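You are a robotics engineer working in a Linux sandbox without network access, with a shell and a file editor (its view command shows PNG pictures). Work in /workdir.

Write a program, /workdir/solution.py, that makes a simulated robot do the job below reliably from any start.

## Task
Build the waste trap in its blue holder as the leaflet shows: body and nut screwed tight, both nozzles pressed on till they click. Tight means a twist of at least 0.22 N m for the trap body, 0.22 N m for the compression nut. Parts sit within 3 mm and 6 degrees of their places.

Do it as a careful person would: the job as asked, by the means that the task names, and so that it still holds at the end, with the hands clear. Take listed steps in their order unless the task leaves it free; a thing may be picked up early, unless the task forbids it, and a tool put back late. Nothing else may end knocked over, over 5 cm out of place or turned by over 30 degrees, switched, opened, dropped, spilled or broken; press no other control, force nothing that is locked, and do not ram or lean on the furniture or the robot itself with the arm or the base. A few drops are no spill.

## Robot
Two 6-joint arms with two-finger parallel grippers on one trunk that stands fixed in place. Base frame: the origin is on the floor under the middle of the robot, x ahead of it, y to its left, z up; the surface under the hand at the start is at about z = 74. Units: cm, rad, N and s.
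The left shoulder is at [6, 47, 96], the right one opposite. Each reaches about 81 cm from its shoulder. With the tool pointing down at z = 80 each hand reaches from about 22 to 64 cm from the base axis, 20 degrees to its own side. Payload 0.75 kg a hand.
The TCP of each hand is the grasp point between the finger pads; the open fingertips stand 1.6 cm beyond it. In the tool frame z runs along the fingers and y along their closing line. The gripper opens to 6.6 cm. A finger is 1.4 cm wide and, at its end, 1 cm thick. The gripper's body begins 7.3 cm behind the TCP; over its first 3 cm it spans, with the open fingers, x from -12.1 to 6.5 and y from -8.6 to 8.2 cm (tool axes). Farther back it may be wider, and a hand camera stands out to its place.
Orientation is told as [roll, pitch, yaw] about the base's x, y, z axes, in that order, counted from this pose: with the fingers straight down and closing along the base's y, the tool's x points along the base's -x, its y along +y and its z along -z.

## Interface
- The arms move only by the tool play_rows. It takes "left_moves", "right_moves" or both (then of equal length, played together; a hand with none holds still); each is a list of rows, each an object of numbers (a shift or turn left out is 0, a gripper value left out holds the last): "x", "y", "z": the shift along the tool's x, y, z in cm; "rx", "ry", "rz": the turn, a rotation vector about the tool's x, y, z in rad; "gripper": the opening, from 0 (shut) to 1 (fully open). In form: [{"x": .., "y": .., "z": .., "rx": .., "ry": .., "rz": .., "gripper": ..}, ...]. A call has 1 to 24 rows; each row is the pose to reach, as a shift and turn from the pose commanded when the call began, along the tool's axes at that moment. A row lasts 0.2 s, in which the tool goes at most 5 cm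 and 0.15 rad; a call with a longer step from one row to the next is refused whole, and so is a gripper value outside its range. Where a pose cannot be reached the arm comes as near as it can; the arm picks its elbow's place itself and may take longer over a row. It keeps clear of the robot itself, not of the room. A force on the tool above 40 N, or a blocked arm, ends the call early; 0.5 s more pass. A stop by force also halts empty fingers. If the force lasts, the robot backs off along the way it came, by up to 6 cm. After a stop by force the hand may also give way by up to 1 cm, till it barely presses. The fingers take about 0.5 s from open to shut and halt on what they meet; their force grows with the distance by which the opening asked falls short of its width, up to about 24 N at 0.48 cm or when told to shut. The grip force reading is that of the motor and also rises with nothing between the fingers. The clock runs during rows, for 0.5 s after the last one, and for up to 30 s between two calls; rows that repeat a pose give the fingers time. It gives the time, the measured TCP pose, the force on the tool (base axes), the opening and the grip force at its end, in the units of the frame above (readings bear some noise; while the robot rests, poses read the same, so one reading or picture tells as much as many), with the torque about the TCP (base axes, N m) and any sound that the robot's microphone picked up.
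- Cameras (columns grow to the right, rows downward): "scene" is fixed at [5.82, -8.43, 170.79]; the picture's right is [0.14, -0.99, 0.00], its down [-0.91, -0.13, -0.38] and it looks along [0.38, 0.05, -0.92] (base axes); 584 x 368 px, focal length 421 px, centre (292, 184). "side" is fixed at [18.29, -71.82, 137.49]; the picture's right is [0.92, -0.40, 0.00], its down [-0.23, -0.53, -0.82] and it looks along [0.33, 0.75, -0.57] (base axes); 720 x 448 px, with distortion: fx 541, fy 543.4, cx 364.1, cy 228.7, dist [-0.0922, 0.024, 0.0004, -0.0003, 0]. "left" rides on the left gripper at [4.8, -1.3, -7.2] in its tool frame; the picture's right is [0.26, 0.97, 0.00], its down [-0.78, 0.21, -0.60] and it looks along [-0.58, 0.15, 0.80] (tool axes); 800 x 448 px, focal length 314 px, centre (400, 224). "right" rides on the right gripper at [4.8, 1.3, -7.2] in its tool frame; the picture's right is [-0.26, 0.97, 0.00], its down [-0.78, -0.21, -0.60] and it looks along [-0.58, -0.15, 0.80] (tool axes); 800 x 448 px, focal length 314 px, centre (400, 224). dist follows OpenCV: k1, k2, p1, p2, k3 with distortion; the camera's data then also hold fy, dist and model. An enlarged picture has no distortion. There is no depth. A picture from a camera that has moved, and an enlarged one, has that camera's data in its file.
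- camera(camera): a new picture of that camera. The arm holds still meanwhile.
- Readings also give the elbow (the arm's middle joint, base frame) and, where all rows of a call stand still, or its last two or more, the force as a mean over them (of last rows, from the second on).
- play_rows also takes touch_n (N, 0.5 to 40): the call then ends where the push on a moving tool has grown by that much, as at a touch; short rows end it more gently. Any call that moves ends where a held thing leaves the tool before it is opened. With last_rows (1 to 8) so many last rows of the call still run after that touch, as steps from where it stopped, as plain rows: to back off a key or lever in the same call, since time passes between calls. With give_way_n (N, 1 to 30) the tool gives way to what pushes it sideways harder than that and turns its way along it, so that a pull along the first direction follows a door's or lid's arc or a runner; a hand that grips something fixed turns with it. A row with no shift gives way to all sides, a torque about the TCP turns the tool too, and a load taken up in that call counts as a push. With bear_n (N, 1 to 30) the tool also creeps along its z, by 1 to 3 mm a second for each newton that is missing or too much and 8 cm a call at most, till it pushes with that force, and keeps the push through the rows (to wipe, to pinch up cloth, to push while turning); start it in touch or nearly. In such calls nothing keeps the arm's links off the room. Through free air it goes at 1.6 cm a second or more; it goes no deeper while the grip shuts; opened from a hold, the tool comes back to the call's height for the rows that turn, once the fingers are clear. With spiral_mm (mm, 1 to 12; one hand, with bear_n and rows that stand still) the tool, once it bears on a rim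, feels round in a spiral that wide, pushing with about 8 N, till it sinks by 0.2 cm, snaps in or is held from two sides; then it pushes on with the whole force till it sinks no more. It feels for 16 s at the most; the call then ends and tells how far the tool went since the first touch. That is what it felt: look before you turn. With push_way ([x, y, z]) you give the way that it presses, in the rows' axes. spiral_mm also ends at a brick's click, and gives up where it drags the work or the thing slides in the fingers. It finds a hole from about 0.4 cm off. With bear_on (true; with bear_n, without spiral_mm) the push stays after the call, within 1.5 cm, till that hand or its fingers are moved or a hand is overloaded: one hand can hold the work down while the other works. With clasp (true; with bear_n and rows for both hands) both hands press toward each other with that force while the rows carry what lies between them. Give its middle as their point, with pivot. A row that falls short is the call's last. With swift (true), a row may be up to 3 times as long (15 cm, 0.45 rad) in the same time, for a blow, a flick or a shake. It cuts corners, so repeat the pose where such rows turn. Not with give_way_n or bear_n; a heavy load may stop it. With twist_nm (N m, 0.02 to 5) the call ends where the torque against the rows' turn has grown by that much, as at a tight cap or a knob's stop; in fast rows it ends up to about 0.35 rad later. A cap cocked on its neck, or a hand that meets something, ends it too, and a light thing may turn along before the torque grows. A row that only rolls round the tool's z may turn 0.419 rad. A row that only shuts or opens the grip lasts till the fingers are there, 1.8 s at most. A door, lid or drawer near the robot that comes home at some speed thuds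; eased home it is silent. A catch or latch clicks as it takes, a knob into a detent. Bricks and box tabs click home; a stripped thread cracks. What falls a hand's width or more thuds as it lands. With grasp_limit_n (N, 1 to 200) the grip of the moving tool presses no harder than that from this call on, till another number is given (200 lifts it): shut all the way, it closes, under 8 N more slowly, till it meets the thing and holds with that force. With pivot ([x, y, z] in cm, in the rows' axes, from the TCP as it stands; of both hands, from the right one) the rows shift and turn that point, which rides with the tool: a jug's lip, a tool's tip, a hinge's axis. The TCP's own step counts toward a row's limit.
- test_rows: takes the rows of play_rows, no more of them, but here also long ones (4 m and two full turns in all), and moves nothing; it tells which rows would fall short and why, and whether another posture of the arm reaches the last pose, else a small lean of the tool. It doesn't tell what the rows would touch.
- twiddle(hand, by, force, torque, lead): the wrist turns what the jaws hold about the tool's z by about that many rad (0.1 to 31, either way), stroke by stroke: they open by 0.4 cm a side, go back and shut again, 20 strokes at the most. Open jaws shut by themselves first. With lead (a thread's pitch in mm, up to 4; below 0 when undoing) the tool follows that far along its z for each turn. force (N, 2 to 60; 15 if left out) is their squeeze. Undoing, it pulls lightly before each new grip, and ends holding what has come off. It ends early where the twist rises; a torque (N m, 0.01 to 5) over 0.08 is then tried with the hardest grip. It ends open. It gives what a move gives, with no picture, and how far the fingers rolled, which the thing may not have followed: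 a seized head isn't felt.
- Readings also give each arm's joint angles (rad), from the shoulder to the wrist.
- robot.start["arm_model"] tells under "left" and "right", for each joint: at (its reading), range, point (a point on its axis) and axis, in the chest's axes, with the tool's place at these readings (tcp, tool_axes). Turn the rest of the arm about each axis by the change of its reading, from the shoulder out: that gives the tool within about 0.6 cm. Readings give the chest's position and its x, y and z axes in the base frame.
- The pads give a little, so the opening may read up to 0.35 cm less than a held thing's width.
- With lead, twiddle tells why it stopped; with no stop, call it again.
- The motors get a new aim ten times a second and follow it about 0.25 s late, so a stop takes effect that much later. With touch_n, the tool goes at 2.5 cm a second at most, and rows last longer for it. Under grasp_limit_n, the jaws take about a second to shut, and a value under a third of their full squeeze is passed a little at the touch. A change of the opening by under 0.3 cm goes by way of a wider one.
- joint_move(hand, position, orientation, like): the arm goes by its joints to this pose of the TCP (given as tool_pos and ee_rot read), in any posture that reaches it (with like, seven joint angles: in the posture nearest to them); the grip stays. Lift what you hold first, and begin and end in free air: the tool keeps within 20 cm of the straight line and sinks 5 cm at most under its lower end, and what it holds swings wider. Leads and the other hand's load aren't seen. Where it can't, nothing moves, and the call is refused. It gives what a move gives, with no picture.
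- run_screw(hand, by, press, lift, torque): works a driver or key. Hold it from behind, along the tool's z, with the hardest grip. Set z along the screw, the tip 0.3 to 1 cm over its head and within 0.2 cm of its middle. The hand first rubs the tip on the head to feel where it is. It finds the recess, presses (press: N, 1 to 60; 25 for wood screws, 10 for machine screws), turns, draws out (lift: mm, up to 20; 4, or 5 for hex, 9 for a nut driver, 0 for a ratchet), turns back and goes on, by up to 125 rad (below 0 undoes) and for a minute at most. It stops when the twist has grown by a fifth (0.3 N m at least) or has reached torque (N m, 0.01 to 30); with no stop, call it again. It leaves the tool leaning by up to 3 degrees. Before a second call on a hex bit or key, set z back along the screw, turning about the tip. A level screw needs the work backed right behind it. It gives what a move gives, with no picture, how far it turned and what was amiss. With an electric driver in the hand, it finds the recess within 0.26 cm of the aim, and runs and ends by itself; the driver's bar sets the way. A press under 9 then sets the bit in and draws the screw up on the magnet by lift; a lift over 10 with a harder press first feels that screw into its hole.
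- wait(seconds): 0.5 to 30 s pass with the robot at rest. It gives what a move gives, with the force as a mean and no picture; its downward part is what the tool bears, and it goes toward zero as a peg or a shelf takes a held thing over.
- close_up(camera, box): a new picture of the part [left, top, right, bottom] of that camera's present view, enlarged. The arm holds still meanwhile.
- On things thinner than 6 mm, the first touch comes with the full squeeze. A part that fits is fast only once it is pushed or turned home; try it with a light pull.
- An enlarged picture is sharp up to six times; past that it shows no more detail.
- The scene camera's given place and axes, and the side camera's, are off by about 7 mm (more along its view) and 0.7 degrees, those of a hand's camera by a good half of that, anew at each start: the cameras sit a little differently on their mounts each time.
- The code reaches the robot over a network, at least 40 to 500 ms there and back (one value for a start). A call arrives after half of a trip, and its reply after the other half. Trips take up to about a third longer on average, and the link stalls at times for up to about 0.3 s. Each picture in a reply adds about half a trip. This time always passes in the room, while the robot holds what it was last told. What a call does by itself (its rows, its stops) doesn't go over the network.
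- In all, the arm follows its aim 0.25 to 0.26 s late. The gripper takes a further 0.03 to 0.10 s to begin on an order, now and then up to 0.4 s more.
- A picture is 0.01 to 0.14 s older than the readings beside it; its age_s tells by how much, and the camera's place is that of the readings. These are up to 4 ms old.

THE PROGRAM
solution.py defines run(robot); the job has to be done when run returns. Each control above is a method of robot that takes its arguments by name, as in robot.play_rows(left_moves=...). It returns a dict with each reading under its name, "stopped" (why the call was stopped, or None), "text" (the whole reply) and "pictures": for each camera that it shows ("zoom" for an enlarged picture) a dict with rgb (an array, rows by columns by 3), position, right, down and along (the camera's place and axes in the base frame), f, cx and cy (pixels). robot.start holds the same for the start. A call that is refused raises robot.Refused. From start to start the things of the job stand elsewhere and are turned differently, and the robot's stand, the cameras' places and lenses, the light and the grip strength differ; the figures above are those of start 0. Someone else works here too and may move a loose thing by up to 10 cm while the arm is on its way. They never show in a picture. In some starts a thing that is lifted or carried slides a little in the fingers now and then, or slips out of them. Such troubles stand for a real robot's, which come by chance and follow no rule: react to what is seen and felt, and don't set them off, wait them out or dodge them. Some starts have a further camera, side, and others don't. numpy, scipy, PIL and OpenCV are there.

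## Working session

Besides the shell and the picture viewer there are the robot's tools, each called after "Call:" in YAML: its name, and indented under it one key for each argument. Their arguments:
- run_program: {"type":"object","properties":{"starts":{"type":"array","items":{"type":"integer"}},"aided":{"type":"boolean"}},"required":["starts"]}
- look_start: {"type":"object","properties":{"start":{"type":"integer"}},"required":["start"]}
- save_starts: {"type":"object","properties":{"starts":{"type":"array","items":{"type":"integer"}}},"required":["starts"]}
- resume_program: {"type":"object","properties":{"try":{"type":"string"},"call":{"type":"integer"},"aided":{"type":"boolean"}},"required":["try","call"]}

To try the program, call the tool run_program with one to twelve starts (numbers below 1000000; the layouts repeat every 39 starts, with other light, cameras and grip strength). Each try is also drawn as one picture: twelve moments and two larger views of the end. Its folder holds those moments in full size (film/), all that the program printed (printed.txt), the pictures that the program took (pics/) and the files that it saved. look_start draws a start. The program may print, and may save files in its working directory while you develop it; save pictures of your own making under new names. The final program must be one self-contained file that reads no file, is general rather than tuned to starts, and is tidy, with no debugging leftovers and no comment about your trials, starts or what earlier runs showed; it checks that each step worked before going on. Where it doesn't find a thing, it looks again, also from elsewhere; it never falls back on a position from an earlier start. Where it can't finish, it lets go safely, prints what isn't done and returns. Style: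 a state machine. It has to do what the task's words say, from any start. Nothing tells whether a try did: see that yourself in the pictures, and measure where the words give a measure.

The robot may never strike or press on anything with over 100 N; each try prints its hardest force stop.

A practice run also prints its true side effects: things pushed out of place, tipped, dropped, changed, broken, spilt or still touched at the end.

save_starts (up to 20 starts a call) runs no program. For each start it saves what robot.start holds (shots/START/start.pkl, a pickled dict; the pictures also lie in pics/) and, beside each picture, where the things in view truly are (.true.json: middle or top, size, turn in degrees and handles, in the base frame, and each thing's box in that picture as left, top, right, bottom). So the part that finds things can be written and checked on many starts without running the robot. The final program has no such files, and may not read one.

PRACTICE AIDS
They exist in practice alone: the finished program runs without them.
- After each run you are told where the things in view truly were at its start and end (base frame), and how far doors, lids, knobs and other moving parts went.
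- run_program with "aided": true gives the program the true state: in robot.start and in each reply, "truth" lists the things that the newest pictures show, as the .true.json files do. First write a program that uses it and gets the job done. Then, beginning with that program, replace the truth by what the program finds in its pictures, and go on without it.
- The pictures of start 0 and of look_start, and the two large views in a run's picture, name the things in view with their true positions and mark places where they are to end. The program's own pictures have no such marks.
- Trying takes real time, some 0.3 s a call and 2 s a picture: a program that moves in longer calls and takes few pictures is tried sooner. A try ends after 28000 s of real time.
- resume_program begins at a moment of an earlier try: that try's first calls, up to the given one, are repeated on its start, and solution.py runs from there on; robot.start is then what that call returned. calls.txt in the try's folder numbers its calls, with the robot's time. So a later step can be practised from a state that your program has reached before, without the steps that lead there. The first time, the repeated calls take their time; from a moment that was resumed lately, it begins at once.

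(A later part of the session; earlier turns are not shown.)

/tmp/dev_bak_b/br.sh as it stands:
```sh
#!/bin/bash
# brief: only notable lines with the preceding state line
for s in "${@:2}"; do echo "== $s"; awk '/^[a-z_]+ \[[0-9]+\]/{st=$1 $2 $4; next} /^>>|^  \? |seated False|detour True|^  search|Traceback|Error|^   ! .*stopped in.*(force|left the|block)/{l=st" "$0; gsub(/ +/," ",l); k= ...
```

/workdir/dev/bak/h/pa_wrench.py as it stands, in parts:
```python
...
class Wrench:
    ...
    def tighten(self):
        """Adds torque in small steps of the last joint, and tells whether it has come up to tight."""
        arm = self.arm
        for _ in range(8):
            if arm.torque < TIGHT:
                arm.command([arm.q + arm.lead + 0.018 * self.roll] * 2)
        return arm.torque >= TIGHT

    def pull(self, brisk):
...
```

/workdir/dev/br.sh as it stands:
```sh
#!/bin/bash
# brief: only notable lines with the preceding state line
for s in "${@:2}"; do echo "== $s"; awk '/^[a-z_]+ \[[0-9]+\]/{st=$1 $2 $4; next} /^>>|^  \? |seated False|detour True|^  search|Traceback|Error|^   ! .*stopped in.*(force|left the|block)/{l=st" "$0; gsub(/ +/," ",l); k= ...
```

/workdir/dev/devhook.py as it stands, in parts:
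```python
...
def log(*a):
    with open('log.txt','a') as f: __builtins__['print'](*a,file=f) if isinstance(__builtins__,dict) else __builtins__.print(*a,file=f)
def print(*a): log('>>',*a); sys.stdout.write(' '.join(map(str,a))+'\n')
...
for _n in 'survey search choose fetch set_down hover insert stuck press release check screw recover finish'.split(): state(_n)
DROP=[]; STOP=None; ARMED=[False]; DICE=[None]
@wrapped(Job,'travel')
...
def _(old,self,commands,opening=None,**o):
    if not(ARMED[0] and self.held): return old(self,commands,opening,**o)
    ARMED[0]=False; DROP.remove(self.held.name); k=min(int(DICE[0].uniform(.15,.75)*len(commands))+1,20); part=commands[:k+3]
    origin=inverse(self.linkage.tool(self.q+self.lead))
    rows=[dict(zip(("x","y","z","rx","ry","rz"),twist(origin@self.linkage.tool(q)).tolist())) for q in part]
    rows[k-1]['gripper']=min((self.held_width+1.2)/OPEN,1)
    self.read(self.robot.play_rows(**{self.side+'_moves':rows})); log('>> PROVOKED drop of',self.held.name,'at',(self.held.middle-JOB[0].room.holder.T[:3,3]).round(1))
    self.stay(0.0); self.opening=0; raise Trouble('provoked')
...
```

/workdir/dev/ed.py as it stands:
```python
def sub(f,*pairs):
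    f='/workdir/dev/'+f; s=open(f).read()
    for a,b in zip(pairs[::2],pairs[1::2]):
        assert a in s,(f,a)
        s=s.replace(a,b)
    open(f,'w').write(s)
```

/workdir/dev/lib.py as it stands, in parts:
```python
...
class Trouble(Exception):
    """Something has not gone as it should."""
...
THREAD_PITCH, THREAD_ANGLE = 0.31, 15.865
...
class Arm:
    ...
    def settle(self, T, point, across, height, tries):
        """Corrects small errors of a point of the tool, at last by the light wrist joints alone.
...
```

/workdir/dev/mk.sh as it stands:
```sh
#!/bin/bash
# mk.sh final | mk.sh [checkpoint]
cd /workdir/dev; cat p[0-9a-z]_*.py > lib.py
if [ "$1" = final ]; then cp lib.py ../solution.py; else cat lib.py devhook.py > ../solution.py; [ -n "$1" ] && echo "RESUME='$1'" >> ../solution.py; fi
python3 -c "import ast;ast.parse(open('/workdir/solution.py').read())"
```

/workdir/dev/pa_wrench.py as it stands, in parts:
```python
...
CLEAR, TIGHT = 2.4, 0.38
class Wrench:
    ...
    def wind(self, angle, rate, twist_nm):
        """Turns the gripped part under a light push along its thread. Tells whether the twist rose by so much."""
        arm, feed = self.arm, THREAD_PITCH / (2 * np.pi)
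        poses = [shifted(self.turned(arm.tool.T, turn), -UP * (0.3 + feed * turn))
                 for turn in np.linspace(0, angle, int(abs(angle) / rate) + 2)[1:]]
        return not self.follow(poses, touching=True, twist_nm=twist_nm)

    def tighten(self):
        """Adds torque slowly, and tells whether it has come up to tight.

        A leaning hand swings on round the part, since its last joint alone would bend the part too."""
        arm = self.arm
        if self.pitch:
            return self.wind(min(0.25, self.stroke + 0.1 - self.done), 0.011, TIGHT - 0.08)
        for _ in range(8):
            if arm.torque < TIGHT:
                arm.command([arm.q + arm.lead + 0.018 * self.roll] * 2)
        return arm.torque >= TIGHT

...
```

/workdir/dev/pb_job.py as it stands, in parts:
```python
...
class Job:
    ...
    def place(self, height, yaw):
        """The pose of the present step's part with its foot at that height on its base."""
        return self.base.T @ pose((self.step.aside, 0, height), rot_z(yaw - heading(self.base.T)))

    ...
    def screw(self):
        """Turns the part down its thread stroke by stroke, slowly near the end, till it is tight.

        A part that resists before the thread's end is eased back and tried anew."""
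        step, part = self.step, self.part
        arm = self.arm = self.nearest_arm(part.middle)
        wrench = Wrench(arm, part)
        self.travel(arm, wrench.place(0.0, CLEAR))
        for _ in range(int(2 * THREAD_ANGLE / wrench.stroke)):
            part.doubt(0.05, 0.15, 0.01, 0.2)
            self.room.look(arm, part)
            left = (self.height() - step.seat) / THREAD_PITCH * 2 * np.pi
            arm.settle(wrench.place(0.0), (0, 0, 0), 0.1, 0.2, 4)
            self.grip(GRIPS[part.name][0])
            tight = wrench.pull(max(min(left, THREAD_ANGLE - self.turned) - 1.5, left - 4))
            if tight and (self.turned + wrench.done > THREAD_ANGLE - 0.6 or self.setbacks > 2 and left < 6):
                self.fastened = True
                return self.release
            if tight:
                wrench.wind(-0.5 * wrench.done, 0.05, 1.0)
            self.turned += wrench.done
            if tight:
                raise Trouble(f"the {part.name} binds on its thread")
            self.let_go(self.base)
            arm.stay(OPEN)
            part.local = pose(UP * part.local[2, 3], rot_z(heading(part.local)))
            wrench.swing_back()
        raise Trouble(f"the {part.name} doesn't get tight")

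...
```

```bash
cd /workdir/dev; python3 - <<'E'
from ed import sub
sub('pb_job.py',
'''            if tight and (self.turned + wrench.done > THREAD_ANGLE - 0.6 or self.setbacks > 2 and left < 6):
                self.fastened = True
                return self.release
            if tight:
                wrench.wind(-0.5 * wrench.done, 0.05, 1.0)
            self.turned += wrench.done
            if tight:
                raise Trouble(f"the {part.name} binds on its thread")
''','''            if tight and self.turned + wrench.done < THREAD_ANGLE - 0.6 and self.setbacks < 3:
                wrench.wind(-wrench.done, 0.05, 1.0)
                raise Trouble(f"the {part.name} binds on its thread")
            self.fastened, self.turned = tight, self.turned + wrench.done
            if tight:
                return self.release
''',
'''arm.settle(wrench.place(0.0), (0, 0, 0), 0.1, 0.2, 4)''','''arm.settle(wrench.place(0.0, 0.15), (0, 0, 0), 0.1, 0.2, 4)''')
E
sed -i "s/^DROP=\[\]; STOP=None/DROP=[]; STOP='nut'/" devhook.py; grep -n "STOP=" devhook.py; bash mk.sh; timeout 200 python3 smoke.py 0 3 29 2>&1 | tail -8
```

```text
96:DROP=[]; STOP='nut'; ARMED=[False]; DICE=[None]
Setback: the body doesn't get tight
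Setback: the body doesn't get tight
Setback: the body doesn't get tight
Setback: the body doesn't get tight
Setback: the body doesn't get tight
Setback: the body doesn't get tight
Not done: body, cone, nut, pipe, valve, valve, nozzle, nozzle, washer
29 calls 1692 rows 16518
```

```bash
cd /workdir/dev; cat smoke.py
```

```text
# state machine against a crude kinematic robot: smoke.py FAULTRATE rooms...
exec(open('/workdir/dev/dry.py').read().split("if __name__")[0])
RATE=float(ARGS[0])
class Fake:
    class Refused(Exception): pass
    def __init__(s,j,seed):
        s.j=j; s.dice=np.random.default_rng(seed); s.cmd={a.side:a.q.copy() for a in j.arms}; s.q=dict(s.cmd); s.op={a.side:OPEN for a in j.arms}; s.n=0; s.turned=0; s.rim=False; s.rows=0; s.snapped=set()
    def play_rows(s,left_moves=None,right_moves=None,twist_nm=None):
        j=s.j; a=j.arms[left_moves is None]; rows=left_moves or right_moves; k=a.side; s.n+=1; s.rows+=len(rows); text=''; M=0; stopped=None
        assert 1<=len(rows)<=24
        T0=a.linkage.tool(s.cmd[k]); last=np.eye(4); q5=s.q[k][5]
        for r in rows:
            D=untwist(np.array([r.get(c,0.) for c in('x','y','z','rx','ry','rz')])); d=twist(inverse(last)@D); last=D
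            if np.linalg.norm(d[:3])>5 or np.linalg.norm(d[3:])>.15: print('   REFUSE',d); raise s.Refused('long row')
            q=a.linkage.solve(T0@D); s.cmd[k]=q; s.q[k]=np.clip(s.q[k],q-DEAD_BAND,q+DEAD_BAND)
        if 'gripper' in r:
            s.op[k]=r['gripper']*OPEN
            if r['gripper']==0: s.op[k]=(GRIPS[j.part.name][0] if sys._getframe(4).f_code.co_name=='screw' else j.way.hold.width)-.1 if s.dice.random()>RATE else 0; s.rim=s.dice.random()<RATE
        if a.held and j.steps and a.held.name==j.step.name:
            if len(rows)>10 and s.dice.random()<RATE/4: s.op[k]=0; stopped='left the tool'
            T=a.linkage.tool(s.q[k]); P=pose((-j.step.aside,0,0))@inverse(j.base.T)@a.true(s.q[k])@a.held.local
            floor=j.step.caught+.1 if s.rim else j.step.rest
            if j.step.fastening=='thread':
                if twist_nm or s.turned>17: s.turned+=abs(s.q[k][5]-q5)
                floor=max(floor-s.turned*.052,j.step.seat); M=.45*(s.turned>15.5)
            if np.linalg.norm(P[:2,3])<1 and P[2,3]<floor:
                if j.step.fastening=='click' and not s.rim and P[2,3]<floor-1 and len(j.steps) not in s.snapped: text='heard: snap'; s.snapped.add(len(j.steps))
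                s.q[k]=a.linkage.solve(shifted(T,(floor-P[2,3])*UP))
        elif j.steps and j.step.fastening!='thread': s.turned=0
        T=a.linkage.tool(s.q[k])
        return {k+'_tool_pos':T[:3,3],k+'_ee_rot':Rotation.from_matrix(T[:3,:3]@DOWN).as_euler('xyz'),k+'_opening':s.op[k],k+'_force':[0,0,0],k+'_moment':[0,0,M],'stopped':stopped,'text':text}
Room.look=lambda s,arm,*a:None
Room.pin=lambda s,v,t:.6 if F.dice.random()>RATE/3 else .1
Room.overview=lambda s:None
hexagon_turn=lambda *a:0.
find=lambda *a:(0,None)
def revise(s,v):
    for n in s.missing():
        t=Thing(n,np.eye(4)); t.local=free_spot(F.j,t,np.eye(3),s.holder.T[:3,3],F.dice,20); s.things.append(t)
Room.revise=revise
for s in map(int,ARGS[1:]):
    j=room(s%39); F=Fake(j,s); j.robot=j.room.robot=F; j.arm=j.arms[0]; j.make_room=lambda:None
    for a in j.arms: a.robot=F
    j.run(j.choose); print(s,'calls',F.n,'rows',F.rows,flush=True)
```

Call:
run_program:
  starts: [112,69,147,151]
  aided: true

```text
start 112: the program ran to its end; ended at 803 s after 343 calls; force stops 0; side effects: none; picture: runs/038_start112/film.png
truly, at the start (base frame, cm): trap bottom middle [37.9, 2.8, 76.8], turned 85.0 degrees; crumb catcher middle [37.5, 25.7, 76.5], turned -146.0 degrees; large seal middle [63.9, 27.5, 75.8], turned -93.0 degrees; cone washer middle [59.5, 17.3, 75.2], turned -92.0 degrees; inlet pipe middle [65.4, 5.9, 80.5], turned -115.0 degrees; check valve middle [37.2, -7.0, 75.4], turned 41.0 degrees; check valve middle [44.7, -20.4, 75.4], turned -165.0 degrees; inlet washer middle [49.2, 25.6, 74.6], turned -118.0 degrees; trap body middle [47.6, 14.7, 77.9], turned 83.0 degrees; compression nut middle [37.9, 13.8, 75.1], turned -139.0 degrees; hose nozzle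 middle [60.6, -15.5, 76.2], turned 104.0 degrees; hose nozzle middle [52.5, -9.6, 76.2], turned -77.0 degrees; hub nut middle [45.0, 35.0, 74.9], turned -90.0 degrees; white jet middle [38.7, 34.4, 74.6], turned -90.0 degrees; bearing washer middle [53.0, 35.8, 75.7], turned -90.0 degrees; white jet middle [38.7, 39.1, 74.6], turned -90.0 degrees
truly, at the end (base frame, cm): trap bottom middle [46.5, 1.0, 78.0], turned 89.0 degrees; crumb catcher middle [46.6, 1.0, 79.8], turned -166.0 degrees; large seal middle [46.5, 1.0, 79.5], turned -128.0 degrees; cone washer middle [46.5, 1.0, 87.6], turned -138.0 degrees; inlet pipe middle [65.4, 5.9, 80.5], turned -115.0 degrees; check valve middle [37.2, -7.0, 75.4], turned 41.0 degrees; check valve middle [44.7, -20.4, 75.4], turned -165.0 degrees; inlet washer middle [49.2, 25.6, 74.6], turned -118.0 degrees; trap body middle [46.5, -0.5, 83.6], turned -90.0 degrees; compression nut middle [46.5, 1.0, 87.3], turned 48.0 degrees; hose nozzle middle [60.6, -15.5, 76.2], turned 104.0 degrees; hose nozzle middle [52.5, -9.6, 76.2], turned -77.0 degrees; orange jet middle [38.7, 43.8, 74.8], turned -90.0 degrees; orange jet middle [38.7, 48.5, 74.8], turned -90.0 degrees; white jet middle [38.7, 39.1, 74.6], turned -90.0 degrees; white jet middle [38.7, 34.4, 74.6], turned -90.0 degrees
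Not done: pipe, valve, valve, nozzle, nozzle, washer

start 69: the program ran to its end; ended at 1048 s after 422 calls; force stops 0; side effects: none; picture: runs/038_start69/film.png
truly, at the start (base frame, cm): trap bottom middle [62.9, 27.3, 76.8], turned -97.0 degrees; crumb catcher middle [43.1, 28.8, 76.5], turned 4.0 degrees; large seal middle [63.5, 16.0, 75.8], turned -90.0 degrees; cone washer middle [52.4, -14.0, 74.4], turned -137.0 degrees; inlet pipe middle [56.9, -20.4, 75.9], turned 3.0 degrees; check valve middle [37.4, -23.1, 75.4], turned 106.0 degrees; check valve middle [47.6, -6.7, 75.4], turned -29.0 degrees; inlet washer middle [44.5, 14.2, 74.6], turned 56.0 degrees; trap body middle [54.9, 10.2, 77.9], turned 86.0 degrees; compression nut middle [38.6, -10.6, 75.1], turned -147.0 degrees; hose nozzle middle [37.9, -18.2, 76.2], turned 157.0 degrees; hose nozzle middle [56.2, 0.9, 76.2], turned 162.0 degrees; white jet middle [38.7, 34.4, 74.6], turned -90.0 degrees; hub nut middle [45.0, 35.0, 74.9], turned -90.0 degrees; white jet middle [38.7, 39.1, 74.6], turned -90.0 degrees; bearing washer middle [53.0, 35.8, 75.7], turned -90.0 degrees
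truly, at the end (base frame, cm): trap bottom middle [46.5, 1.0, 78.0], turned -149.0 degrees; crumb catcher middle [46.5, 1.1, 79.8], turned -10.0 degrees; large seal middle [46.5, 0.9, 79.5], turned -104.0 degrees; cone washer middle [46.5, 1.1, 87.6], turned -64.0 degrees; inlet pipe middle [56.9, -20.4, 75.9], turned 3.0 degrees; check valve middle [37.4, -23.1, 75.4], turned 106.0 degrees; check valve middle [47.6, -6.7, 75.4], turned -29.0 degrees; inlet washer middle [45.4, 24.9, 74.6], turned 71.0 degrees; trap body middle [46.5, -0.5, 83.6], turned -89.0 degrees; compression nut middle [46.5, 1.0, 87.3], turned -6.0 degrees; hose nozzle middle [37.9, -18.2, 76.2], turned 157.0 degrees; hose nozzle middle [37.7, 11.2, 76.2], turned 101.0 degrees; orange jet middle [38.7, 43.8, 74.8], turned -90.0 degrees; orange jet middle [38.7, 48.5, 74.8], turned -90.0 degrees; white jet middle [38.7, 39.1, 74.6], turned -90.0 degrees; white jet middle [38.7, 34.4, 74.6], turned -90.0 degrees
Not done: pipe, valve, valve, nozzle, nozzle, washer

start 147: the program ran to its end; ended at 987 s after 409 calls; force stops 0; side effects: none; picture: runs/038_start147/film.png
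truly, at the start (base frame, cm): trap bottom middle [62.9, 27.3, 76.8], turned -97.0 degrees; crumb catcher middle [43.1, 28.8, 76.5], turned 4.0 degrees; large seal middle [63.5, 16.0, 75.8], turned -90.0 degrees; cone washer middle [52.4, -14.0, 74.4], turned -137.0 degrees; inlet pipe middle [56.9, -20.4, 75.9], turned 3.0 degrees; check valve middle [37.4, -23.1, 75.4], turned 106.0 degrees; check valve middle [47.6, -6.7, 75.4], turned -29.0 degrees; inlet washer middle [44.5, 14.2, 74.6], turned 56.0 degrees; trap body middle [54.9, 10.2, 77.9], turned 86.0 degrees; compression nut middle [38.6, -10.6, 75.1], turned -147.0 degrees; hose nozzle middle [37.9, -18.2, 76.2], turned 157.0 degrees; hose nozzle middle [56.2, 0.9, 76.2], turned 162.0 degrees; white jet middle [38.7, 34.4, 74.6], turned -90.0 degrees; cloth rail middle [44.9, -37.7, 74.7], turned -90.0 degrees; hub nut middle [45.0, 35.0, 74.9], turned -90.0 degrees; white jet middle [38.7, 39.1, 74.6], turned -90.0 degrees
truly, at the end (base frame, cm): trap bottom middle [46.5, 1.0, 78.0], turned -151.0 degrees; crumb catcher middle [46.5, 1.1, 79.8], turned -12.0 degrees; large seal middle [46.5, 1.0, 79.5], turned -107.0 degrees; cone washer middle [46.5, 1.1, 87.6], turned -64.0 degrees; inlet pipe middle [56.9, -20.4, 75.9], turned 3.0 degrees; check valve middle [37.4, -23.1, 75.4], turned 106.0 degrees; check valve middle [47.6, -6.7, 75.4], turned -29.0 degrees; inlet washer middle [45.3, 25.1, 74.6], turned 71.0 degrees; trap body middle [46.5, -0.5, 83.6], turned -91.0 degrees; compression nut middle [46.5, 1.0, 87.3], turned -6.0 degrees; hose nozzle middle [37.9, -18.2, 76.2], turned 157.0 degrees; hose nozzle middle [37.7, 10.9, 76.2], turned 101.0 degrees; orange jet middle [38.7, 43.8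, 74.8], turned -90.0 degrees; orange jet middle [38.7, 48.5, 74.8], turned -90.0 degrees; white jet middle [38.7, 39.1, 74.6], turned -90.0 degrees; white jet middle [38.7, 34.4, 74.6], turned -90.0 degrees
Not done: pipe, valve, valve, nozzle, nozzle, washer

start 151: the program ran to its end; ended at 836 s after 352 calls; force stops 0; side effects: none; picture: runs/038_start151/film.png
truly, at the start (base frame, cm): trap bottom middle [37.9, 2.8, 76.8], turned 85.0 degrees; crumb catcher middle [37.5, 25.7, 76.5], turned -146.0 degrees; large seal middle [63.9, 27.5, 75.8], turned -93.0 degrees; cone washer middle [59.5, 17.3, 75.2], turned -92.0 degrees; inlet pipe middle [65.4, 5.9, 80.5], turned -115.0 degrees; check valve middle [37.2, -7.0, 75.4], turned 41.0 degrees; check valve middle [44.7, -20.4, 75.4], turned -165.0 degrees; inlet washer middle [49.2, 25.6, 74.6], turned -118.0 degrees; trap body middle [47.6, 14.7, 77.9], turned 83.0 degrees; compression nut middle [37.9, 13.8, 75.1], turned -139.0 degrees; hose nozzle middle [60.6, -15.5, 76.2], turned 104.0 degrees; hose nozzle middle [52.5, -9.6, 76.2], turned -77.0 degrees; white jet middle [38.7, 34.4, 74.6], turned -90.0 degrees; hub nut middle [45.0, 35.0, 74.9], turned -90.0 degrees; white jet middle [38.7, 39.1, 74.6], turned -90.0 degrees; bearing washer middle [53.0, 35.8, 75.7], turned -90.0 degrees
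truly, at the end (base frame, cm): trap bottom middle [46.5, 1.0, 78.0], turned 88.0 degrees; crumb catcher middle [46.4, 1.1, 79.8], turned -162.0 degrees; large seal middle [46.5, 1.0, 79.5], turned -124.0 degrees; cone washer middle [46.5, 1.1, 87.6], turned -137.0 degrees; inlet pipe middle [65.4, 5.9, 80.5], turned -115.0 degrees; check valve middle [37.2, -7.0, 75.4], turned 41.0 degrees; check valve middle [44.7, -20.4, 75.4], turned -165.0 degrees; inlet washer middle [49.2, 25.6, 74.6], turned -118.0 degrees; trap body middle [46.5, -0.6, 83.6], turned -91.0 degrees; compression nut middle [46.5, 1.0, 87.3], turned 62.0 degrees; hose nozzle middle [60.6, -15.5, 76.2], turned 104.0 degrees; hose nozzle middle [52.5, -9.6, 76.2], turned -77.0 degrees; orange jet middle [38.7, 43.8, 74.8], turned -90.0 degrees; orange jet middle [38.7, 48.5, 74.8], turned -90.0 degrees; white jet middle [38.7, 39.1, 74.6], turned -90.0 degrees; white jet middle [38.7, 34.4, 74.6], turned -90.0 degrees
Not done: pipe, valve, valve, nozzle, nozzle, washer
```

```bash
cd /workdir; for s in 112 69 147 151; do echo "== $s"; grep -E "^screw|tighten|torque grew|^>>" -B1 runs/038_start$s/log.txt | grep -E "^screw|wind|tighten|torque grew|^>>" | cut -c1-175; done; python3 - <<'E'
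import re,glob
for f in sorted(glob.glob('runs/038_start*/log.txt')):
    tot={};cur=None
    for l in open(f):
        m=re.match(r'screw \[\d+\] t=\d+ (\w+)',l)
        if m: cur=m[1]; tot.setdefault(cur,0)
        m=re.match(r'  \. wind p(\S+) t\S+ \S+ got (\S+)',l)
        if m: tot[cur]+=float(m[2])
    print(f.split('/')[1],{k:round(v,2) for k,v in tot.items()})
E
```

```text
== 112
screw [127] t=229 body
  . wind p0.5 t0.12 0.80 got 0.80 M 0.06 [0.4  0.11 0.08] q2 1.18 [ 0.04 -0.11  4.6 ] lean 0.9 yaw -60 F [ 10. -15.  -0.] op 4.33
   ! [205] stopped in row 15 (left hand): the torque grew by the amount asked | 
  . wind p0.5 t0.12 0.80 got 0.47 M 0.08 [ 0.2   0.32 -0.01] q2 1.18 [-0.04 -0.1   4.6 ] lean 1.6 yaw -88 F [ 4. -4.  2.] op 4.33
   ! [206] stopped in row 8 (left hand): the torque grew by the amount asked | 
  . wind p0.5 t0.3 0.25 got 0.02 M 0.12 [0.2  0.28 0.04] q2 1.17 [ 0.05 -0.25  4.62] lean 2.4 yaw -89 F [10. -8.  2.] op 4.32
  tighten True by 0.061 M 0.12 [ 0.05 -0.25  4.62] lean 2.4 yaw -89 F [10. -8.  2.] op 4.32
screw [256] t=551 nut
  . wind p0.5 t0.12 0.80 got 0.80 M 0.03 [0.35 0.16 0.08] q2 1.18 [0.   0.04 6.53] lean 0.6 yaw -152 F [ 11. -14.   0.] op 5.18
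   ! [336] stopped in row 12 (left hand): the torque grew by the amount asked | 
  . wind p0.5 t0.12 0.80 got 0.36 M 0.08 [0.21 0.31 0.02] q2 1.18 [0.04 0.09 6.53] lean 1.1 yaw -173 F [ 8. -9.  3.] op 5.18
   ! [337] stopped in row 10 (left hand): the torque grew by the amount asked | 
  . wind p0.5 t0.3 0.25 got 0.05 M 0.09 [0.27 0.27 0.04] q2 1.17 [0.12 0.26 6.59] lean 2.2 yaw -176 F [  9. -10.   2.] op 5.18
  tighten True by 0.109 M 0.09 [0.12 0.26 6.59] lean 2.2 yaw -176 F [  9. -10.   2.] op 5.18
>> Not done: pipe, valve, valve, nozzle, nozzle, washer
== 69
screw [168] t=361 body
  . wind p0.5 t0.12 0.80 got 0.79 M 0.01 [0.26 0.1  0.08] q2 1.24 [-0.04 -0.04  4.46] lean 0.6 yaw -64 F [ 12. -17.  -2.] op 4.34
   ! [258] stopped in row 15 (left hand): the torque grew by the amount asked | 
  . wind p0.5 t0.12 0.80 got 0.44 M 0.02 [ 0.08  0.25 -0.08] q2 1.26 [-0.2   0.03  4.54] lean 1.5 yaw -89 F [ 5. -4. -1.] op 4.34
   ! [259] stopped in row 6 (left hand): the torque grew by the amount asked | 
  . wind p0.5 t0.3 0.25 got 0.01 M 0.08 [0.29 0.12 0.1 ] q2 1.25 [-0.09  0.03  4.49] lean 2.1 yaw -90 F [ 5. -5.  2.] op 4.34
  tighten True by 0.045 M 0.08 [-0.09  0.03  4.49] lean 2.1 yaw -90 F [ 5. -5.  2.] op 4.34
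screw [324] t=760 nut
  . wind p0.5 t0.12 0.80 got 0.80 M 0.08 [0.36 0.03 0.07] q2 1.23 [0.03 0.22 6.5 ] lean 0.9 yaw 161 F [ 10. -14.   0.] op 5.18
   ! [415] stopped in row 15 (left hand): the torque grew by the amount asked | 
  . wind p0.5 t0.12 0.80 got 0.44 M 0.04 [ 0.25  0.3  -0.03] q2 1.24 [0.1  0.35 6.53] lean 1.2 yaw 136 F [ 6. -5.  1.] op 5.18
   ! [416] stopped in row 5 (left hand): the torque grew by the amount asked | 
  . wind p0.5 t0.3 0.25 got 0.01 M 0.04 [ 0.1  -0.25  0.2 ] q2 1.23 [0.12 0.49 6.57] lean 1.8 yaw 135 F [-2.  2. -0.] op 5.18
  tighten True by 0.042 M 0.04 [0.12 0.49 6.57] lean 1.8 yaw 135 F [-2.  2. -0.] op 5.18
>> Not done: pipe, valve, valve, nozzle, nozzle, washer
== 147
screw [170] t=357 body
  . wind p0.5 t0.12 0.80 got 0.79 M 0.05 [ 0.24 -0.05  0.07] q2 1.24 [ 0.14 -0.1   4.52] lean 0.6 yaw -60 F [ 11. -15.  -1.] op 4.35
   ! [259] stopped in row 16 (left hand): the torque grew by the amount asked | 
  . wind p0.5 t0.12 0.80 got 0.51 M 0.06 [0.15 0.18 0.02] q2 1.24 [ 0.14 -0.21  4.5 ] lean 1.2 yaw -90 F [ 1. -1.  1.] op 4.35
   ! [260] stopped in row 6 (left hand): the torque grew by the amount asked | 
  . wind p0.5 t0.3 0.25 got 0.01 M 0.05 [ 0.18  0.22 -0.01] q2 1.23 [ 0.3  -0.2   4.52] lean 2.0 yaw -91 F [ 0. -1.  1.] op 4.35
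  tighten True by 0.046 M 0.05 [ 0.3  -0.2   4.52] lean 2.0 yaw -91 F [ 0. -1.  1.] op 4.35
screw [312] t=708 nut
  . wind p0.5 t0.12 0.80 got 0.80 M 0.04 [-0.14 -0.29 -0.02] q2 1.23 [0.   0.05 6.49] lean 0.6 yaw 161 F [ 4. -4.  0.] op 5.19
   ! [402] stopped in row 11 (left hand): the torque grew by the amount asked | 
  . wind p0.5 t0.12 0.80 got 0.33 M 0.03 [ 0.04  0.12 -0.01] q2 1.27 [0.05 0.01 6.52] lean 1.0 yaw 142 F [-0.  1.  0.] op 5.18
   ! [403] stopped in row 14 (left hand): the torque grew by the amount asked | 
  . wind p0.5 t0.3 0.25 got 0.10 M 0.04 [0.15 0.08 0.05] q2 1.25 [0.14 0.23 6.51] lean 1.7 yaw 136 F [-2.  0.  1.] op 5.18
  tighten True by 0.193 M 0.04 [0.14 0.23 6.51] lean 1.7 yaw 136 F [-2.  0.  1.] op 5.18
>> Not done: pipe, valve, valve, nozzle, nozzle, washer
== 151
screw [125] t=232 body
  . wind p0.5 t0.12 0.80 got 0.80 M 0.01 [0.36 0.14 0.12] q2 1.17 [ 0.15 -0.12  4.58] lean 0.2 yaw -60 F [ 11. -13.   2.] op 4.37
   ! [209] stopped in row 17 (left hand): the torque grew by the amount asked | 
  . wind p0.5 t0.12 0.80 got 0.50 M 0.10 [ 0.14  0.39 -0.03] q2 1.17 [ 0.15 -0.22  4.53] lean 1.2 yaw -89 F [ 5. -4.  2.] op 4.37
   ! [210] stopped in row 5 (left hand): the torque grew by the amount asked | 
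  . wind p0.5 t0.3 0.25 got 0.01 M 0.13 [0.   0.2  0.06] q2 1.16 [ 0.24 -0.32  4.6 ] lean 1.9 yaw -89 F [ 1. -0.  2.] op 4.37
  tighten True by 0.029 M 0.13 [ 0.24 -0.32  4.6 ] lean 1.9 yaw -89 F [ 1. -0.  2.] op 4.37
screw [263] t=585 nut
  . wind p0.5 t0.12 0.80 got 0.80 M 0.06 [0.32 0.02 0.06] q2 1.17 [-0.09  0.08  6.5 ] lean 0.4 yaw -141 F [ 12. -16.   0.] op 5.16
   ! [345] stopped in row 13 (left hand): the torque grew by the amount asked | 
  . wind p0.5 t0.12 0.80 got 0.39 M 0.07 [0.18 0.21 0.04] q2 1.18 [-0.05  0.18  6.48] lean 0.5 yaw -163 F [ 2. -2.  1.] op 5.16
   ! [346] stopped in row 10 (left hand): the torque grew by the amount asked | 
  . wind p0.5 t0.3 0.25 got 0.06 M 0.08 [0.08 0.05 0.08] q2 1.16 [0.04 0.32 6.5 ] lean 1.4 yaw -167 F [ 0. -0.  2.] op 5.15
  tighten True by 0.114 M 0.08 [0.04 0.32 6.5 ] lean 1.4 yaw -167 F [ 0. -0.  2.] op 5.15
>> Not done: pipe, valve, valve, nozzle, nozzle, washer
038_start112 {'body': 15.9, 'nut': 15.86}
038_start147 {'body': 15.97, 'nut': 15.93}
038_start151 {'body': 15.96, 'nut': 15.93}
038_start69 {'body': 15.87, 'nut': 15.93}
```

```bash
cd /workdir/dev; python3 - <<'E'
from ed import sub
sub('pa_wrench.py',
'''        """Adds torque slowly, and tells whether it has come up to tight.

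        A leaning hand swings on round the part, since its last joint alone would bend the part too."""
        arm = self.arm
        if self.pitch:
            return self.wind(min(0.25, self.stroke + 0.1 - self.done), 0.011, TIGHT - 0.08)
''','''        """Adds torque in small steps of the last joint, and tells whether it has come up to tight.

        A leaning hand first swings on against the stop, since its last joint also feels the part bend."""
        arm = self.arm
        if self.pitch and not self.wind(min(0.25, self.stroke + 0.1 - self.done), 0.011, TIGHT - 0.08):
            return False
''')
E
sed -i "s/^DROP=\[\]; STOP='nut'/DROP=[]; STOP=None/" devhook.py; bash mk.sh; cd ..; for d in runs/034_start*; do echo "$d: $(grep -h -E 'PROVOKED|Not done|is built' $d/log.txt | sed 's/>> //; s/PROVOKED drop of //' | tr '\n' ';' | cut -c1-220)"; done; cat dev/d2.sh; sed -n 1,200p dev/dry.py
```

```text
runs/034_start274: nozzle at [-0.1  4.3 28.1];Not done: nozzle, washer;
runs/034_start275: nut at [ 13.2 -13.   15.6];The trap is built.;
runs/034_start276: valve at [-0.2  4.9 25.2];The trap is built.;
runs/034_start277: nut at [ 2.5  0.5 25.6];The trap is built.;
runs/034_start279: seal at [ 0.8  0.3 14.7];The trap is built.;
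runs/034_start280: valve at [-0.1 -8.8 25.7];The trap is built.;
runs/034_start282: pipe at [ 1.3 -1.5 26.2];Not done: pipe, valve, valve, nozzle, nozzle, washer;
runs/034_start283: nut at [-1.8 -2.8 21.9];The trap is built.;
runs/034_start286: seal at [ 1.1  0.6 14.6];The trap is built.;
runs/034_start290: catcher at [ 0.2 -0.  11.1];The trap is built.;
runs/034_start292: cone at [-0.  -0.  21.6];Not done: cone, nut, pipe, valve, valve, nozzle, nozzle, washer;
runs/034_start294: pipe at [ 0.1 -0.2 22.3];Not done: pipe, valve, valve, nozzle, nozzle, washer;
cd /workdir/dev; cat p[0-9a-z]_*.py > lib.py; m=$1; shift; A=(); B=(); i=0; for s in "$@"; do if ((i++%2)); then B+=($s); else A+=($s); fi; done
export OMP_NUM_THREADS=1 OPENBLAS_NUM_THREADS=1; python3 dry.py $m ${A[@]} > /tmp/a.txt 2>&1 & python3 dry.py $m ${B[@]} > /tmp/b.txt 2>&1; wait; cat /tmp/a.txt /tmp/b.txt | sort -s -n
# dry run of planner and routes: dry.py MODE rooms...   MODE: plain | moved | fallen[:name]
import sys; ARGS=sys.argv[1:]; sys.argv=sys.argv[:1]
exec(open('/workdir/dev/plantest.py').read().split("def load(")[0])
def room(s):
    r=type('R',(),{})(); r.start=pickle.load(open(f'/workdir/shots/{s}/start.pkl','rb')); j=Job(r)
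    L=pickle.load(open(f'/workdir/dev/rooms/{s}.pkl','rb')); H=L[0][1]
    if not any(n=='board' for n,_ in L): L.append(('board',pose(H[:3,3]+(17,0,0))))
    j.room.things=[Thing(n,T) for n,T in L]; j.room.holder=j.room.things[0]
    for t in j.room.things:
        if t.name=='leaflet' and abs(t.T[0,3]-H[0,3]-31)<.01: t.local=shifted(t.T,(-3,0,0))
        if t.name=='valve' and lean(t.T)>2.5: t.local=resting('valve',t.middle,np.eye(3))
        if t.name=='pipe' and t.T[2,3]>76 and lean(t.T)<.2: t.local=shifted(t.T,UP*(74.78-t.T[2,3]))
    for a in j.arms: put(a,a.home); a.opening=OPEN
    B=j.room.named('board')[0]; j.hidden={}
    if s in(13,16,17,19,24):
        t=j.room.named('seal')[0]; t.local=dropped('seal',t.T,j.room.things)
        t=j.room.named('cone')[0]; t.local=dropped('cone',t.T,j.room.things)
    for n,c,tilt in {21:[('washer',(63.1,-4.5,75),24)],12:[('cone',(64.6,9.4,75),18)],9:[('washer',(52.9,4.3,75),24)],1:[('cone',(57.6,7.1,75.1),22)],6:[('cone',(63.3,15.9,75),19)],14:[('cone',(65.6,-11,75),19)],19:[('washer',(47.8,-5.1,74.8),13)]}.get(s,[]):
        t=j.room.named(n)[0]; l=carry(inverse(B.T),c); d=B.T[:3,0]*np.sign(l[0]) if abs(l[1])<18 else B.T[:3,1]*np.sign(l[1])
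        if s==19: d=unit((c-H[:3,3])*[1,1,0])
        R=swing(UP,UP+np.tan(np.radians(tilt))*d); j.hidden[t]=dropped(n,pose(c-R@t.solid.middle,R)); t.local=resting(n,np.array(c),np.eye(3))
        t.local=dropped(n,t.T,j.room.things)
    return j
def put(arm,q): arm.q=q; arm.tool.local=arm.true(q)
def go(j,arm,T):
    for o in j.arms:
        if o is not arm and np.abs(o.q-o.home).max()>.1:
            if route(o,o.home,j.room.obstacles()) is None: return '!HOME'
            put(o,o.home)
    q=arm.joints(T)
    if q is None or not arm.linkage.allows(q): return '!REACH'
    r=route(arm,q,j.room.obstacles(arm.held)); put(arm,q)
    return '!ROUTE' if r is None else ''
def free_spot(j,p,R,near,dice,radius):
    for _ in range(200):
        pt=near+np.r_[dice.uniform(-radius,radius,2),0]; T=dropped(p.name,resting(p.name,pt,R),j.room.things)
        rel=pt-j.room.holder.T[:3,3]
        if -11<rel[0]<13 and abs(rel[1])<28 and gap(Thing(p.name,T),j.room.obstacles(p))>.3: return T
    return p.T
def through(j,mode,seed=0):
    out=''; dice=np.random.default_rng(seed); hit=set(); only=mode.partition(':')[2]
    while j.steps:
        t0=time.time(); n=len(j.steps)
        if only and j.step.name!=only:
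            p=j.room.loose(j.step.name)[0]; p.local=j.place(j.step.seat,-np.pi/2); p.hang(j.base); p.built=True; j.steps.pop(0); continue
        if mode!='plain' and n not in hit:
            hit.add(n); p=j.room.loose(j.step.name)[0]; p.sure=True
            if mode.startswith('moved'): p.local=free_spot(j,p,p.T[:3,:3],p.middle,dice,8)
            else:
                opts=[R for R,h in attitudes(p.name) if h>0]; R=opts[dice.integers(len(opts))] if opts else np.eye(3)
                p.local=free_spot(j,p,R,p.middle+(j.room.holder.T[:3,3]-p.middle)*dice.uniform(0,.8),dice,5)
                out+=f' <{p.name[:3]} {np.degrees(lean(p.T)):.0f} at {(p.middle-j.room.holder.T[:3,3])[:2].round().astype(int).tolist()}>'.replace(', ',',')
        try: j.plan()
        except Trouble as e: out+=f' !!{j.step.name}'; p=j.room.loose(j.step.name)[0]; p.local=j.place(j.step.seat,-np.pi/2); p.hang(j.base); p.built=True; j.steps.pop(0); j.detours=0; continue
        w=j.way; a=w.arm; p=w.thing; p.sure=True
        if p in j.hidden and mode=='plain': p.local=j.hidden.pop(p); out+=' (lean)'; continue
        out+=f" {p.name[:3]}{('>' if lean(w.goal)<.6 else '~') if w.detour else ''}{a.side[0]}{np.degrees(w.hold.pitch):.0f}"+(f'({w.score:.1f})' if w.score<-1.5 else '')+(f'[{time.time()-t0:.0f}s]' if time.time()-t0>8 else '')
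        T=p.T@w.hold.T; a.opening=OPEN if ease(a,shifted(T,5*away(T)),OPEN,j.room.obstacles(p),0*UP)>=-1 else w.hold.wide
        out+=go(j,a,shifted(T,5*away(T))); put(a,a.joints(T)); p.hang(a.tool); a.held=p; a.opening=w.hold.width; put(a,a.joints(shifted(T,2.5*UP)))
        out+=go(j,a,shifted(w.goal,3*UP)@inverse(p.local) if w.detour else j.aim(j.step.entry+2)).lower()
        T=w.goal@w.hold.T; p.hang(None); a.held=None; a.opening=OPEN
        if w.detour: p.local=settled(p.name,w.goal); j.detours+=1
        else: p.local=j.place(j.step.seat,-np.pi/2 if p.name=='body' else heading(w.goal)); p.hang(j.base); p.built=True; j.steps.pop(0); j.detours=0
        put(a,a.joints(T)); path=a.line(shifted(T,(j.over_tips(T)+2.5)*away(T)),.7); put(a,path[-1])
    return out
if __name__=='__main__':
    for s in map(int,ARGS[1:]):
        for mode in ARGS[0].split(','): print(s,through(room(s%39),mode,s),flush=True)
```

```bash
cd /workdir/dev; bash br.sh 034 274 282 292 294 | cut -c1-200 | head -120
```

```text
== 274
fetch[69]seal ? pin seal 0.53 -> 0.79 moved [-0.04 0.05 0.15] lean 3->6
fetch[166]cone ? pin cone 0.23 -> 0.64 moved [-0.49 0.05 -0.15] lean 2->21
hover[353]nozzle >> PROVOKED drop of nozzle at [-0.1 4.3 28.1]
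hover[353]nozzle >> Setback: the nozzle has left the fingers
search[358]nozzle search nozzle: [53.42 9.09 76.39] lean 93
search[358]nozzle ? truly [([53.3, 8.8, 76.2], 102), ([32.2, -24.5, 76.2], 0)]
choose[366]nozzle ? sight True [([32.0, -24.1, 76.2], 1), ([53.4, 9.1, 76.4], 93)]
choose[366]nozzle ? truly [([53.3, 8.8, 76.2], 102), ([32.2, -24.5, 76.2], 0)]
choose[366]nozzle ? pin nozzle 0.41 -> 0.47 moved [-0.06 0.17 0.2 ] lean 100->106
choose[366]nozzle ? sight True [([32.0, -24.1, 76.2], 1), ([53.5, 9.2, 76.1], 106)]
choose[366]nozzle ? truly [([53.3, 8.8, 76.2], 102), ([32.2, -24.5, 76.2], 0)]
choose[401]nozzle plan left score -3.57 pitch -93 detour True from [53.52 9.22 76.14] lean 106 nozzle to [41.73 23.31 75.62] lean 90 cpu 41.5
choose[404]nozzle plan left score -3.57 pitch -93 detour True from [53.46 9.16 76.12] lean 104 nozzle to [41.73 23.31 75.62] lean 90 cpu 40.2
set_down[413]nozzle ? pin nozzle 0.38 -> 0.60 moved [ 0.01 0.04 -0.02] lean 97->102
set_down[413]nozzle ? sight True [([41.8, 25.8, 75.4], 102)]
set_down[413]nozzle ? truly [([41.5, 25.3, 75.4], 102), ([36.4, 5.9, 94.4], 2)]
choose[423]nozzle plan left score -3.57 pitch -117 detour True from [41.76 25.79 75.39] lean 102 nozzle to [41.73 23.31 75.62] lean 90 cpu 61.5
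set_down[432]nozzle ? pin nozzle 0.38 -> 0.55 moved [-0. 0.29 0.1 ] lean 91->102
set_down[432]nozzle ? sight True [([42.1, 26.1, 75.3], 102)]
set_down[432]nozzle ? truly [([41.8, 25.6, 75.4], 102), ([36.4, 5.9, 94.4], 2)]
choose[441]nozzle plan left score -3.57 pitch -117 detour True from [42.06 26.14 75.3 ] lean 102 nozzle to [41.73 23.31 75.62] lean 90 cpu 50.0
set_down[450]nozzle ? pin nozzle 0.42 -> 0.54 moved [ 0.01 0.19 -0.06] lean 95->102
set_down[450]nozzle ? sight True [([41.9, 26.1, 75.3], 102)]
set_down[450]nozzle ? truly [([41.6, 25.6, 75.4], 102), ([36.4, 5.9, 94.4], 2)]
choose[459]nozzle plan left score -3.57 pitch -112 detour True from [41.85 26.09 75.26] lean 102 nozzle to [41.73 23.31 75.62] lean 90 cpu 45.6
set_down[468]nozzle ? pin nozzle 0.19 -> 0.53 moved [0.03 0.88 0.35] lean 85->102
set_down[468]nozzle ? sight True [([42.1, 25.9, 75.3], 102)]
set_down[468]nozzle ? truly [([41.9, 25.4, 75.4], 102), ([36.4, 5.9, 94.4], 2)]
choose[477]nozzle plan left score -3.57 pitch -117 detour True from [42.13 25.87 75.32] lean 102 nozzle to [41.73 23.31 75.62] lean 90 cpu 59.8
set_down[485]nozzle ? pin nozzle 0.14 -> 0.54 moved [0.01 0.8 0.08] lean 92->102
set_down[485]nozzle ? sight True [([41.9, 26.2, 75.3], 102)]
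set_down[485]nozzle ? truly [([41.6, 25.7, 75.4], 102), ([36.4, 5.9, 94.4], 2)]
choose[494]nozzle plan left score -3.57 pitch -117 detour True from [41.87 26.22 75.29] lean 102 nozzle to [41.73 23.31 75.62] lean 90 cpu 46.5
fetch[494]nozzle ? pin nozzle 0.68 -> 0.75 moved [0.01 0.01 0.05] lean 102->102
set_down[503]nozzle ? pin nozzle 0.21 -> 0.54 moved [-0.01 0.79 0.16] lean 91->103
set_down[503]nozzle ? sight True [([42.0, 26.1, 75.3], 103)]
set_down[503]nozzle ? truly [([41.8, 25.5, 75.4], 102), ([36.4, 5.9, 94.4], 2)]
choose[512]nozzle >> Setback: there is no way to grip the nozzle
search[515]nozzle ? truly [([41.8, 25.5, 75.4], 102), ([36.4, 5.9, 94.4], 2)]
choose[523]nozzle >> Setback: there is no way to grip the nozzle
search[526]nozzle ? truly [([41.8, 25.5, 75.4], 102), ([36.4, 5.9, 94.4], 2)]
choose[534]nozzle >> Setback: there is no way to grip the nozzle
search[537]nozzle ? truly [([41.8, 25.5, 75.4], 102), ([36.4, 5.9, 94.4], 2)]
choose[545]nozzle >> Setback: there is no way to grip the nozzle
search[548]nozzle ? truly [([41.8, 25.5, 75.4], 102), ([36.4, 5.9, 94.4], 2)]
choose[556]nozzle >> Setback: there is no way to grip the nozzle
search[559]nozzle ? truly [([41.8, 25.5, 75.4], 102), ([36.4, 5.9, 94.4], 2)]
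choose[567]nozzle >> Setback: there is no way to grip the nozzle
search[570]nozzle ? truly [([41.8, 25.5, 75.4], 102), ([36.4, 5.9, 94.4], 2)]
choose[578]nozzle >> Setback: there is no way to grip the nozzle
search[581]nozzle ? truly [([41.8, 25.5, 75.4], 102), ([36.4, 5.9, 94.4], 2)]
choose[589]nozzle >> Setback: there is no way to grip the nozzle
search[592]nozzle ? truly [([41.8, 25.5, 75.4], 102), ([36.4, 5.9, 94.4], 2)]
choose[600]nozzle >> Setback: there is no way to grip the nozzle
search[603]nozzle ? truly [([41.8, 25.5, 75.4], 102), ([36.4, 5.9, 94.4], 2)]
choose[611]nozzle >> Setback: there is no way to grip the nozzle
finish[614]nozzle >> Not done: nozzle, washer
== 282
choose[93]body plan left score -0.41 pitch 20 detour True from [42.32 -6.04 74.43] lean 0 cone to [36.09 24.19 74. ] lean 0 cpu 3.1
choose[110]body plan left score -0.77 pitch 11 detour True from [52.34 4.46 75.37] lean 0 washer to [52.05 30.31 74. ] lean 0 cpu 12.3
fetch[110]body ? pin washer 0.34 -> 0.69 moved [ 0.45 -0.03 -0.23] lean 1->23
hover[299]pipe >> PROVOKED drop of pipe at [ 1.3 -1.5 26.2]
hover[299]pipe >> Setback: the pipe has left the fingers
search[304]pipe search washer: [52.21 4.23 75.38] lean 0
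search[304]pipe search pipe: [49.2 4.57 77.91] lean 80
search[304]pipe ? truly [([49.7, 4.1, 76.5], 81)]
choose[312]pipe ? pin pipe 0.13 -> 0.36 moved [-0.15 -0.73 -1.36] lean 77->76
choose[312]pipe ? sight True [([49.3, 4.2, 76.4], 76)]
choose[312]pipe ? truly [([49.7, 4.1, 76.5], 81)]
choose[312]pipe >> Setback: there is no way to grip the pipe
search[317]pipe ? truly [([49.7, 4.1, 76.5], 81)]
choose[325]pipe >> Setback: there is no way to grip the pipe
search[328]pipe ? truly [([49.7, 4.1, 76.5], 81)]
choose[336]pipe >> Setback: there is no way to grip the pipe
search[339]pipe ? truly [([49.7, 4.1, 76.5], 81)]
choose[347]pipe >> Setback: there is no way to grip the pipe
search[350]pipe ? truly [([49.7, 4.1, 76.5], 81)]
choose[358]pipe >> Setback: there is no way to grip the pipe
search[361]pipe ? truly [([49.7, 4.1, 76.5], 81)]
choose[369]pipe >> Setback: there is no way to grip the pipe
search[372]pipe ? truly [([49.7, 4.1, 76.5], 81)]
choose[380]pipe >> Setback: there is no way to grip the pipe
search[383]pipe ? truly [([49.7, 4.1, 76.5], 81)]
choose[391]pipe >> Setback: there is no way to grip the pipe
search[394]pipe ? truly [([49.7, 4.1, 76.5], 81)]
choose[402]pipe >> Setback: there is no way to grip the pipe
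finish[405]pipe >> Not done: pipe, valve, valve, nozzle, nozzle, washer
== 292
hover[184]cone >> PROVOKED drop of cone at [-0. -0. 21.6]
hover[184]cone >> Setback: the cone has left the fingers
search[189]cone search cone: None
search[189]cone ? truly [([-78.2, 101.6, 0.4], 180)]
search[189]cone search cone: None
search[189]cone >> Setback: the cone is nowhere to be seen
search[207]cone search cone: None
search[207]cone ? truly [([-78.2, 101.6, 0.4], 180)]
search[207]cone search cone: None
search[207]cone >> Setback: the cone is nowhere to be seen
search[225]cone search cone: None
search[225]cone ? truly [([-78.2, 101.6, 0.4], 180)]
search[225]cone search cone: None
search[225]cone >> Setback: the cone is nowhere to be seen
search[243]cone search cone: None
search[243]cone ? truly [([-78.2, 101.6, 0.4], 180)]
search[243]cone search cone: None
search[243]cone >> Setback: the cone is nowhere to be seen
search[261]cone search cone: None
search[261]cone ? truly [([-78.2, 101.6, 0.4], 180)]
search[261]cone search cone: None
search[261]cone >> Setback: the cone is nowhere to be seen
search[279]cone search cone: None
search[279]cone ? truly [([-78.2, 101.6, 0.4], 180)]
search[279]cone search cone: None
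search[279]cone >> Setback: the cone is nowhere to be seen
search[297]cone search cone: None
search[297]cone ? truly [([-78.2, 101.6, 0.4], 180)]
search[297]cone search cone: None
search[297]cone >> Setback: the cone is nowhere to be seen
search[315]cone search cone: None
```

```bash
cd /workdir/dev; time bash d2.sh fallen:nozzle,fallen:pipe 0 2 3 5 8 10 13 16 20 22 25 29 2>&1 | cut -c1-220
```

```text
0  <noz 90 at [-9,-15]> nozl40 <noz 90 at [-8,-2]> noz>l-64(-2.0) nozl11
0  <pip 90 at [6,-14]> pip~r-100(-2.7) pipr-72(-1.5)
2  <noz 90 at [-4,13]> nozr6 <noz 90 at [-8,9]> noz~r114(-2.8)[70s] nozl-37(-2.1)
2  <pip 90 at [4,-9]> pip~r-100(-2.3) pipr-72(-1.6)
3  <noz 90 at [4,-10]> nozr6 <noz 90 at [3,-10]> nozr-37(-1.7)
3  <pip 1 at [19,-18]> pipr6
5  <noz 90 at [-2,-5]> nozr6 <noz 90 at [2,-4]> !!nozzle
5  <pip 90 at [10,-2]> !!pipe
8  <noz 90 at [-6,-2]> nozr6 <noz 90 at [-8,2]> noz~r116(-5.1)[24s] nozl-37(-2.0)
8  <pip 90 at [8,-5]> pip~r137(-3.4) pipr-72(-1.8)
10  <noz 90 at [2,-24]> nozr20 <noz 90 at [5,-15]> nozr-37(-2.5)[49s]
10  <pip 0 at [16,-9]> pipr40(-1.9)
13  <noz 90 at [6,-7]> nozl11 <noz 90 at [3,-10]> noz>r-37(-2.4)[10s] nozl6
13  <pip 90 at [9,-3]> pip~l-98(-3.0)[15s] pip~l-95(-2.3) pipl-66(-1.6)
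16  <noz 90 at [8,-1]> nozr6 <noz 90 at [4,4]> nozl45(-2.0)[10s]
16  <pip 90 at [7,-8]> pipr-37
20  <noz 90 at [-9,-9]> nozr6 <noz 90 at [-11,-10]> noz>r74(-2.1) nozr6
20  <pip 90 at [11,-20]> pip~r100(-2.2) pipl-66(-1.5)
22  <noz 90 at [-10,17]> nozr20 <noz 90 at [-5,3]> !!nozzle
22  <pip 90 at [-2,-17]> pip~r-100(-2.4) pipr-72(-1.7)
25  <noz 90 at [-8,-11]> nozr11 <noz 90 at [-11,-6]> noz~r-87(-6.3)[22s] noz>r-66(-2.7)[56s] nozl11
25  <pip 90 at [9,-3]> pipr-66
29  <noz 90 at [4,-3]> nozr11 <noz 90 at [5,2]> !!nozzle
29  <pip 90 at [8,-14]> pipr-66
real	4m4.069s
user	7m29.348s
sys	0m0.679s
```

```bash
cd /workdir; for f in runs/0[123]*_start*/log.txt; do awk -v f=$f '/^[a-z_]+ \[[0-9]+\]/{st=$1 $2} /PROVOKED/{p=1} /has left the fingers/{ if(!p) print f, st, $0; p=0}' $f; done | cut -c1-150; ls -d runs/0*_start* | wc -l; grep -l "is built" runs/0*_start*/printed.txt | wc -l
```

```text
runs/026_start117/log.txt hover[26] >> Setback: the bottom has left the fingers
runs/034_start280/log.txt fetch[105] >> Setback: the body has left the fingers
runs/034_start280/log.txt fetch[296] >> Setback: the pipe has left the fingers
runs/037_start34/log.txt hover[411] >> Setback: the pipe has left the fingers
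runs/037_start68/log.txt hover[55] >> Setback: the catcher has left the fingers
runs/037_start68/log.txt hover[611] >> Setback: the washer has left the fingers
166
55
```

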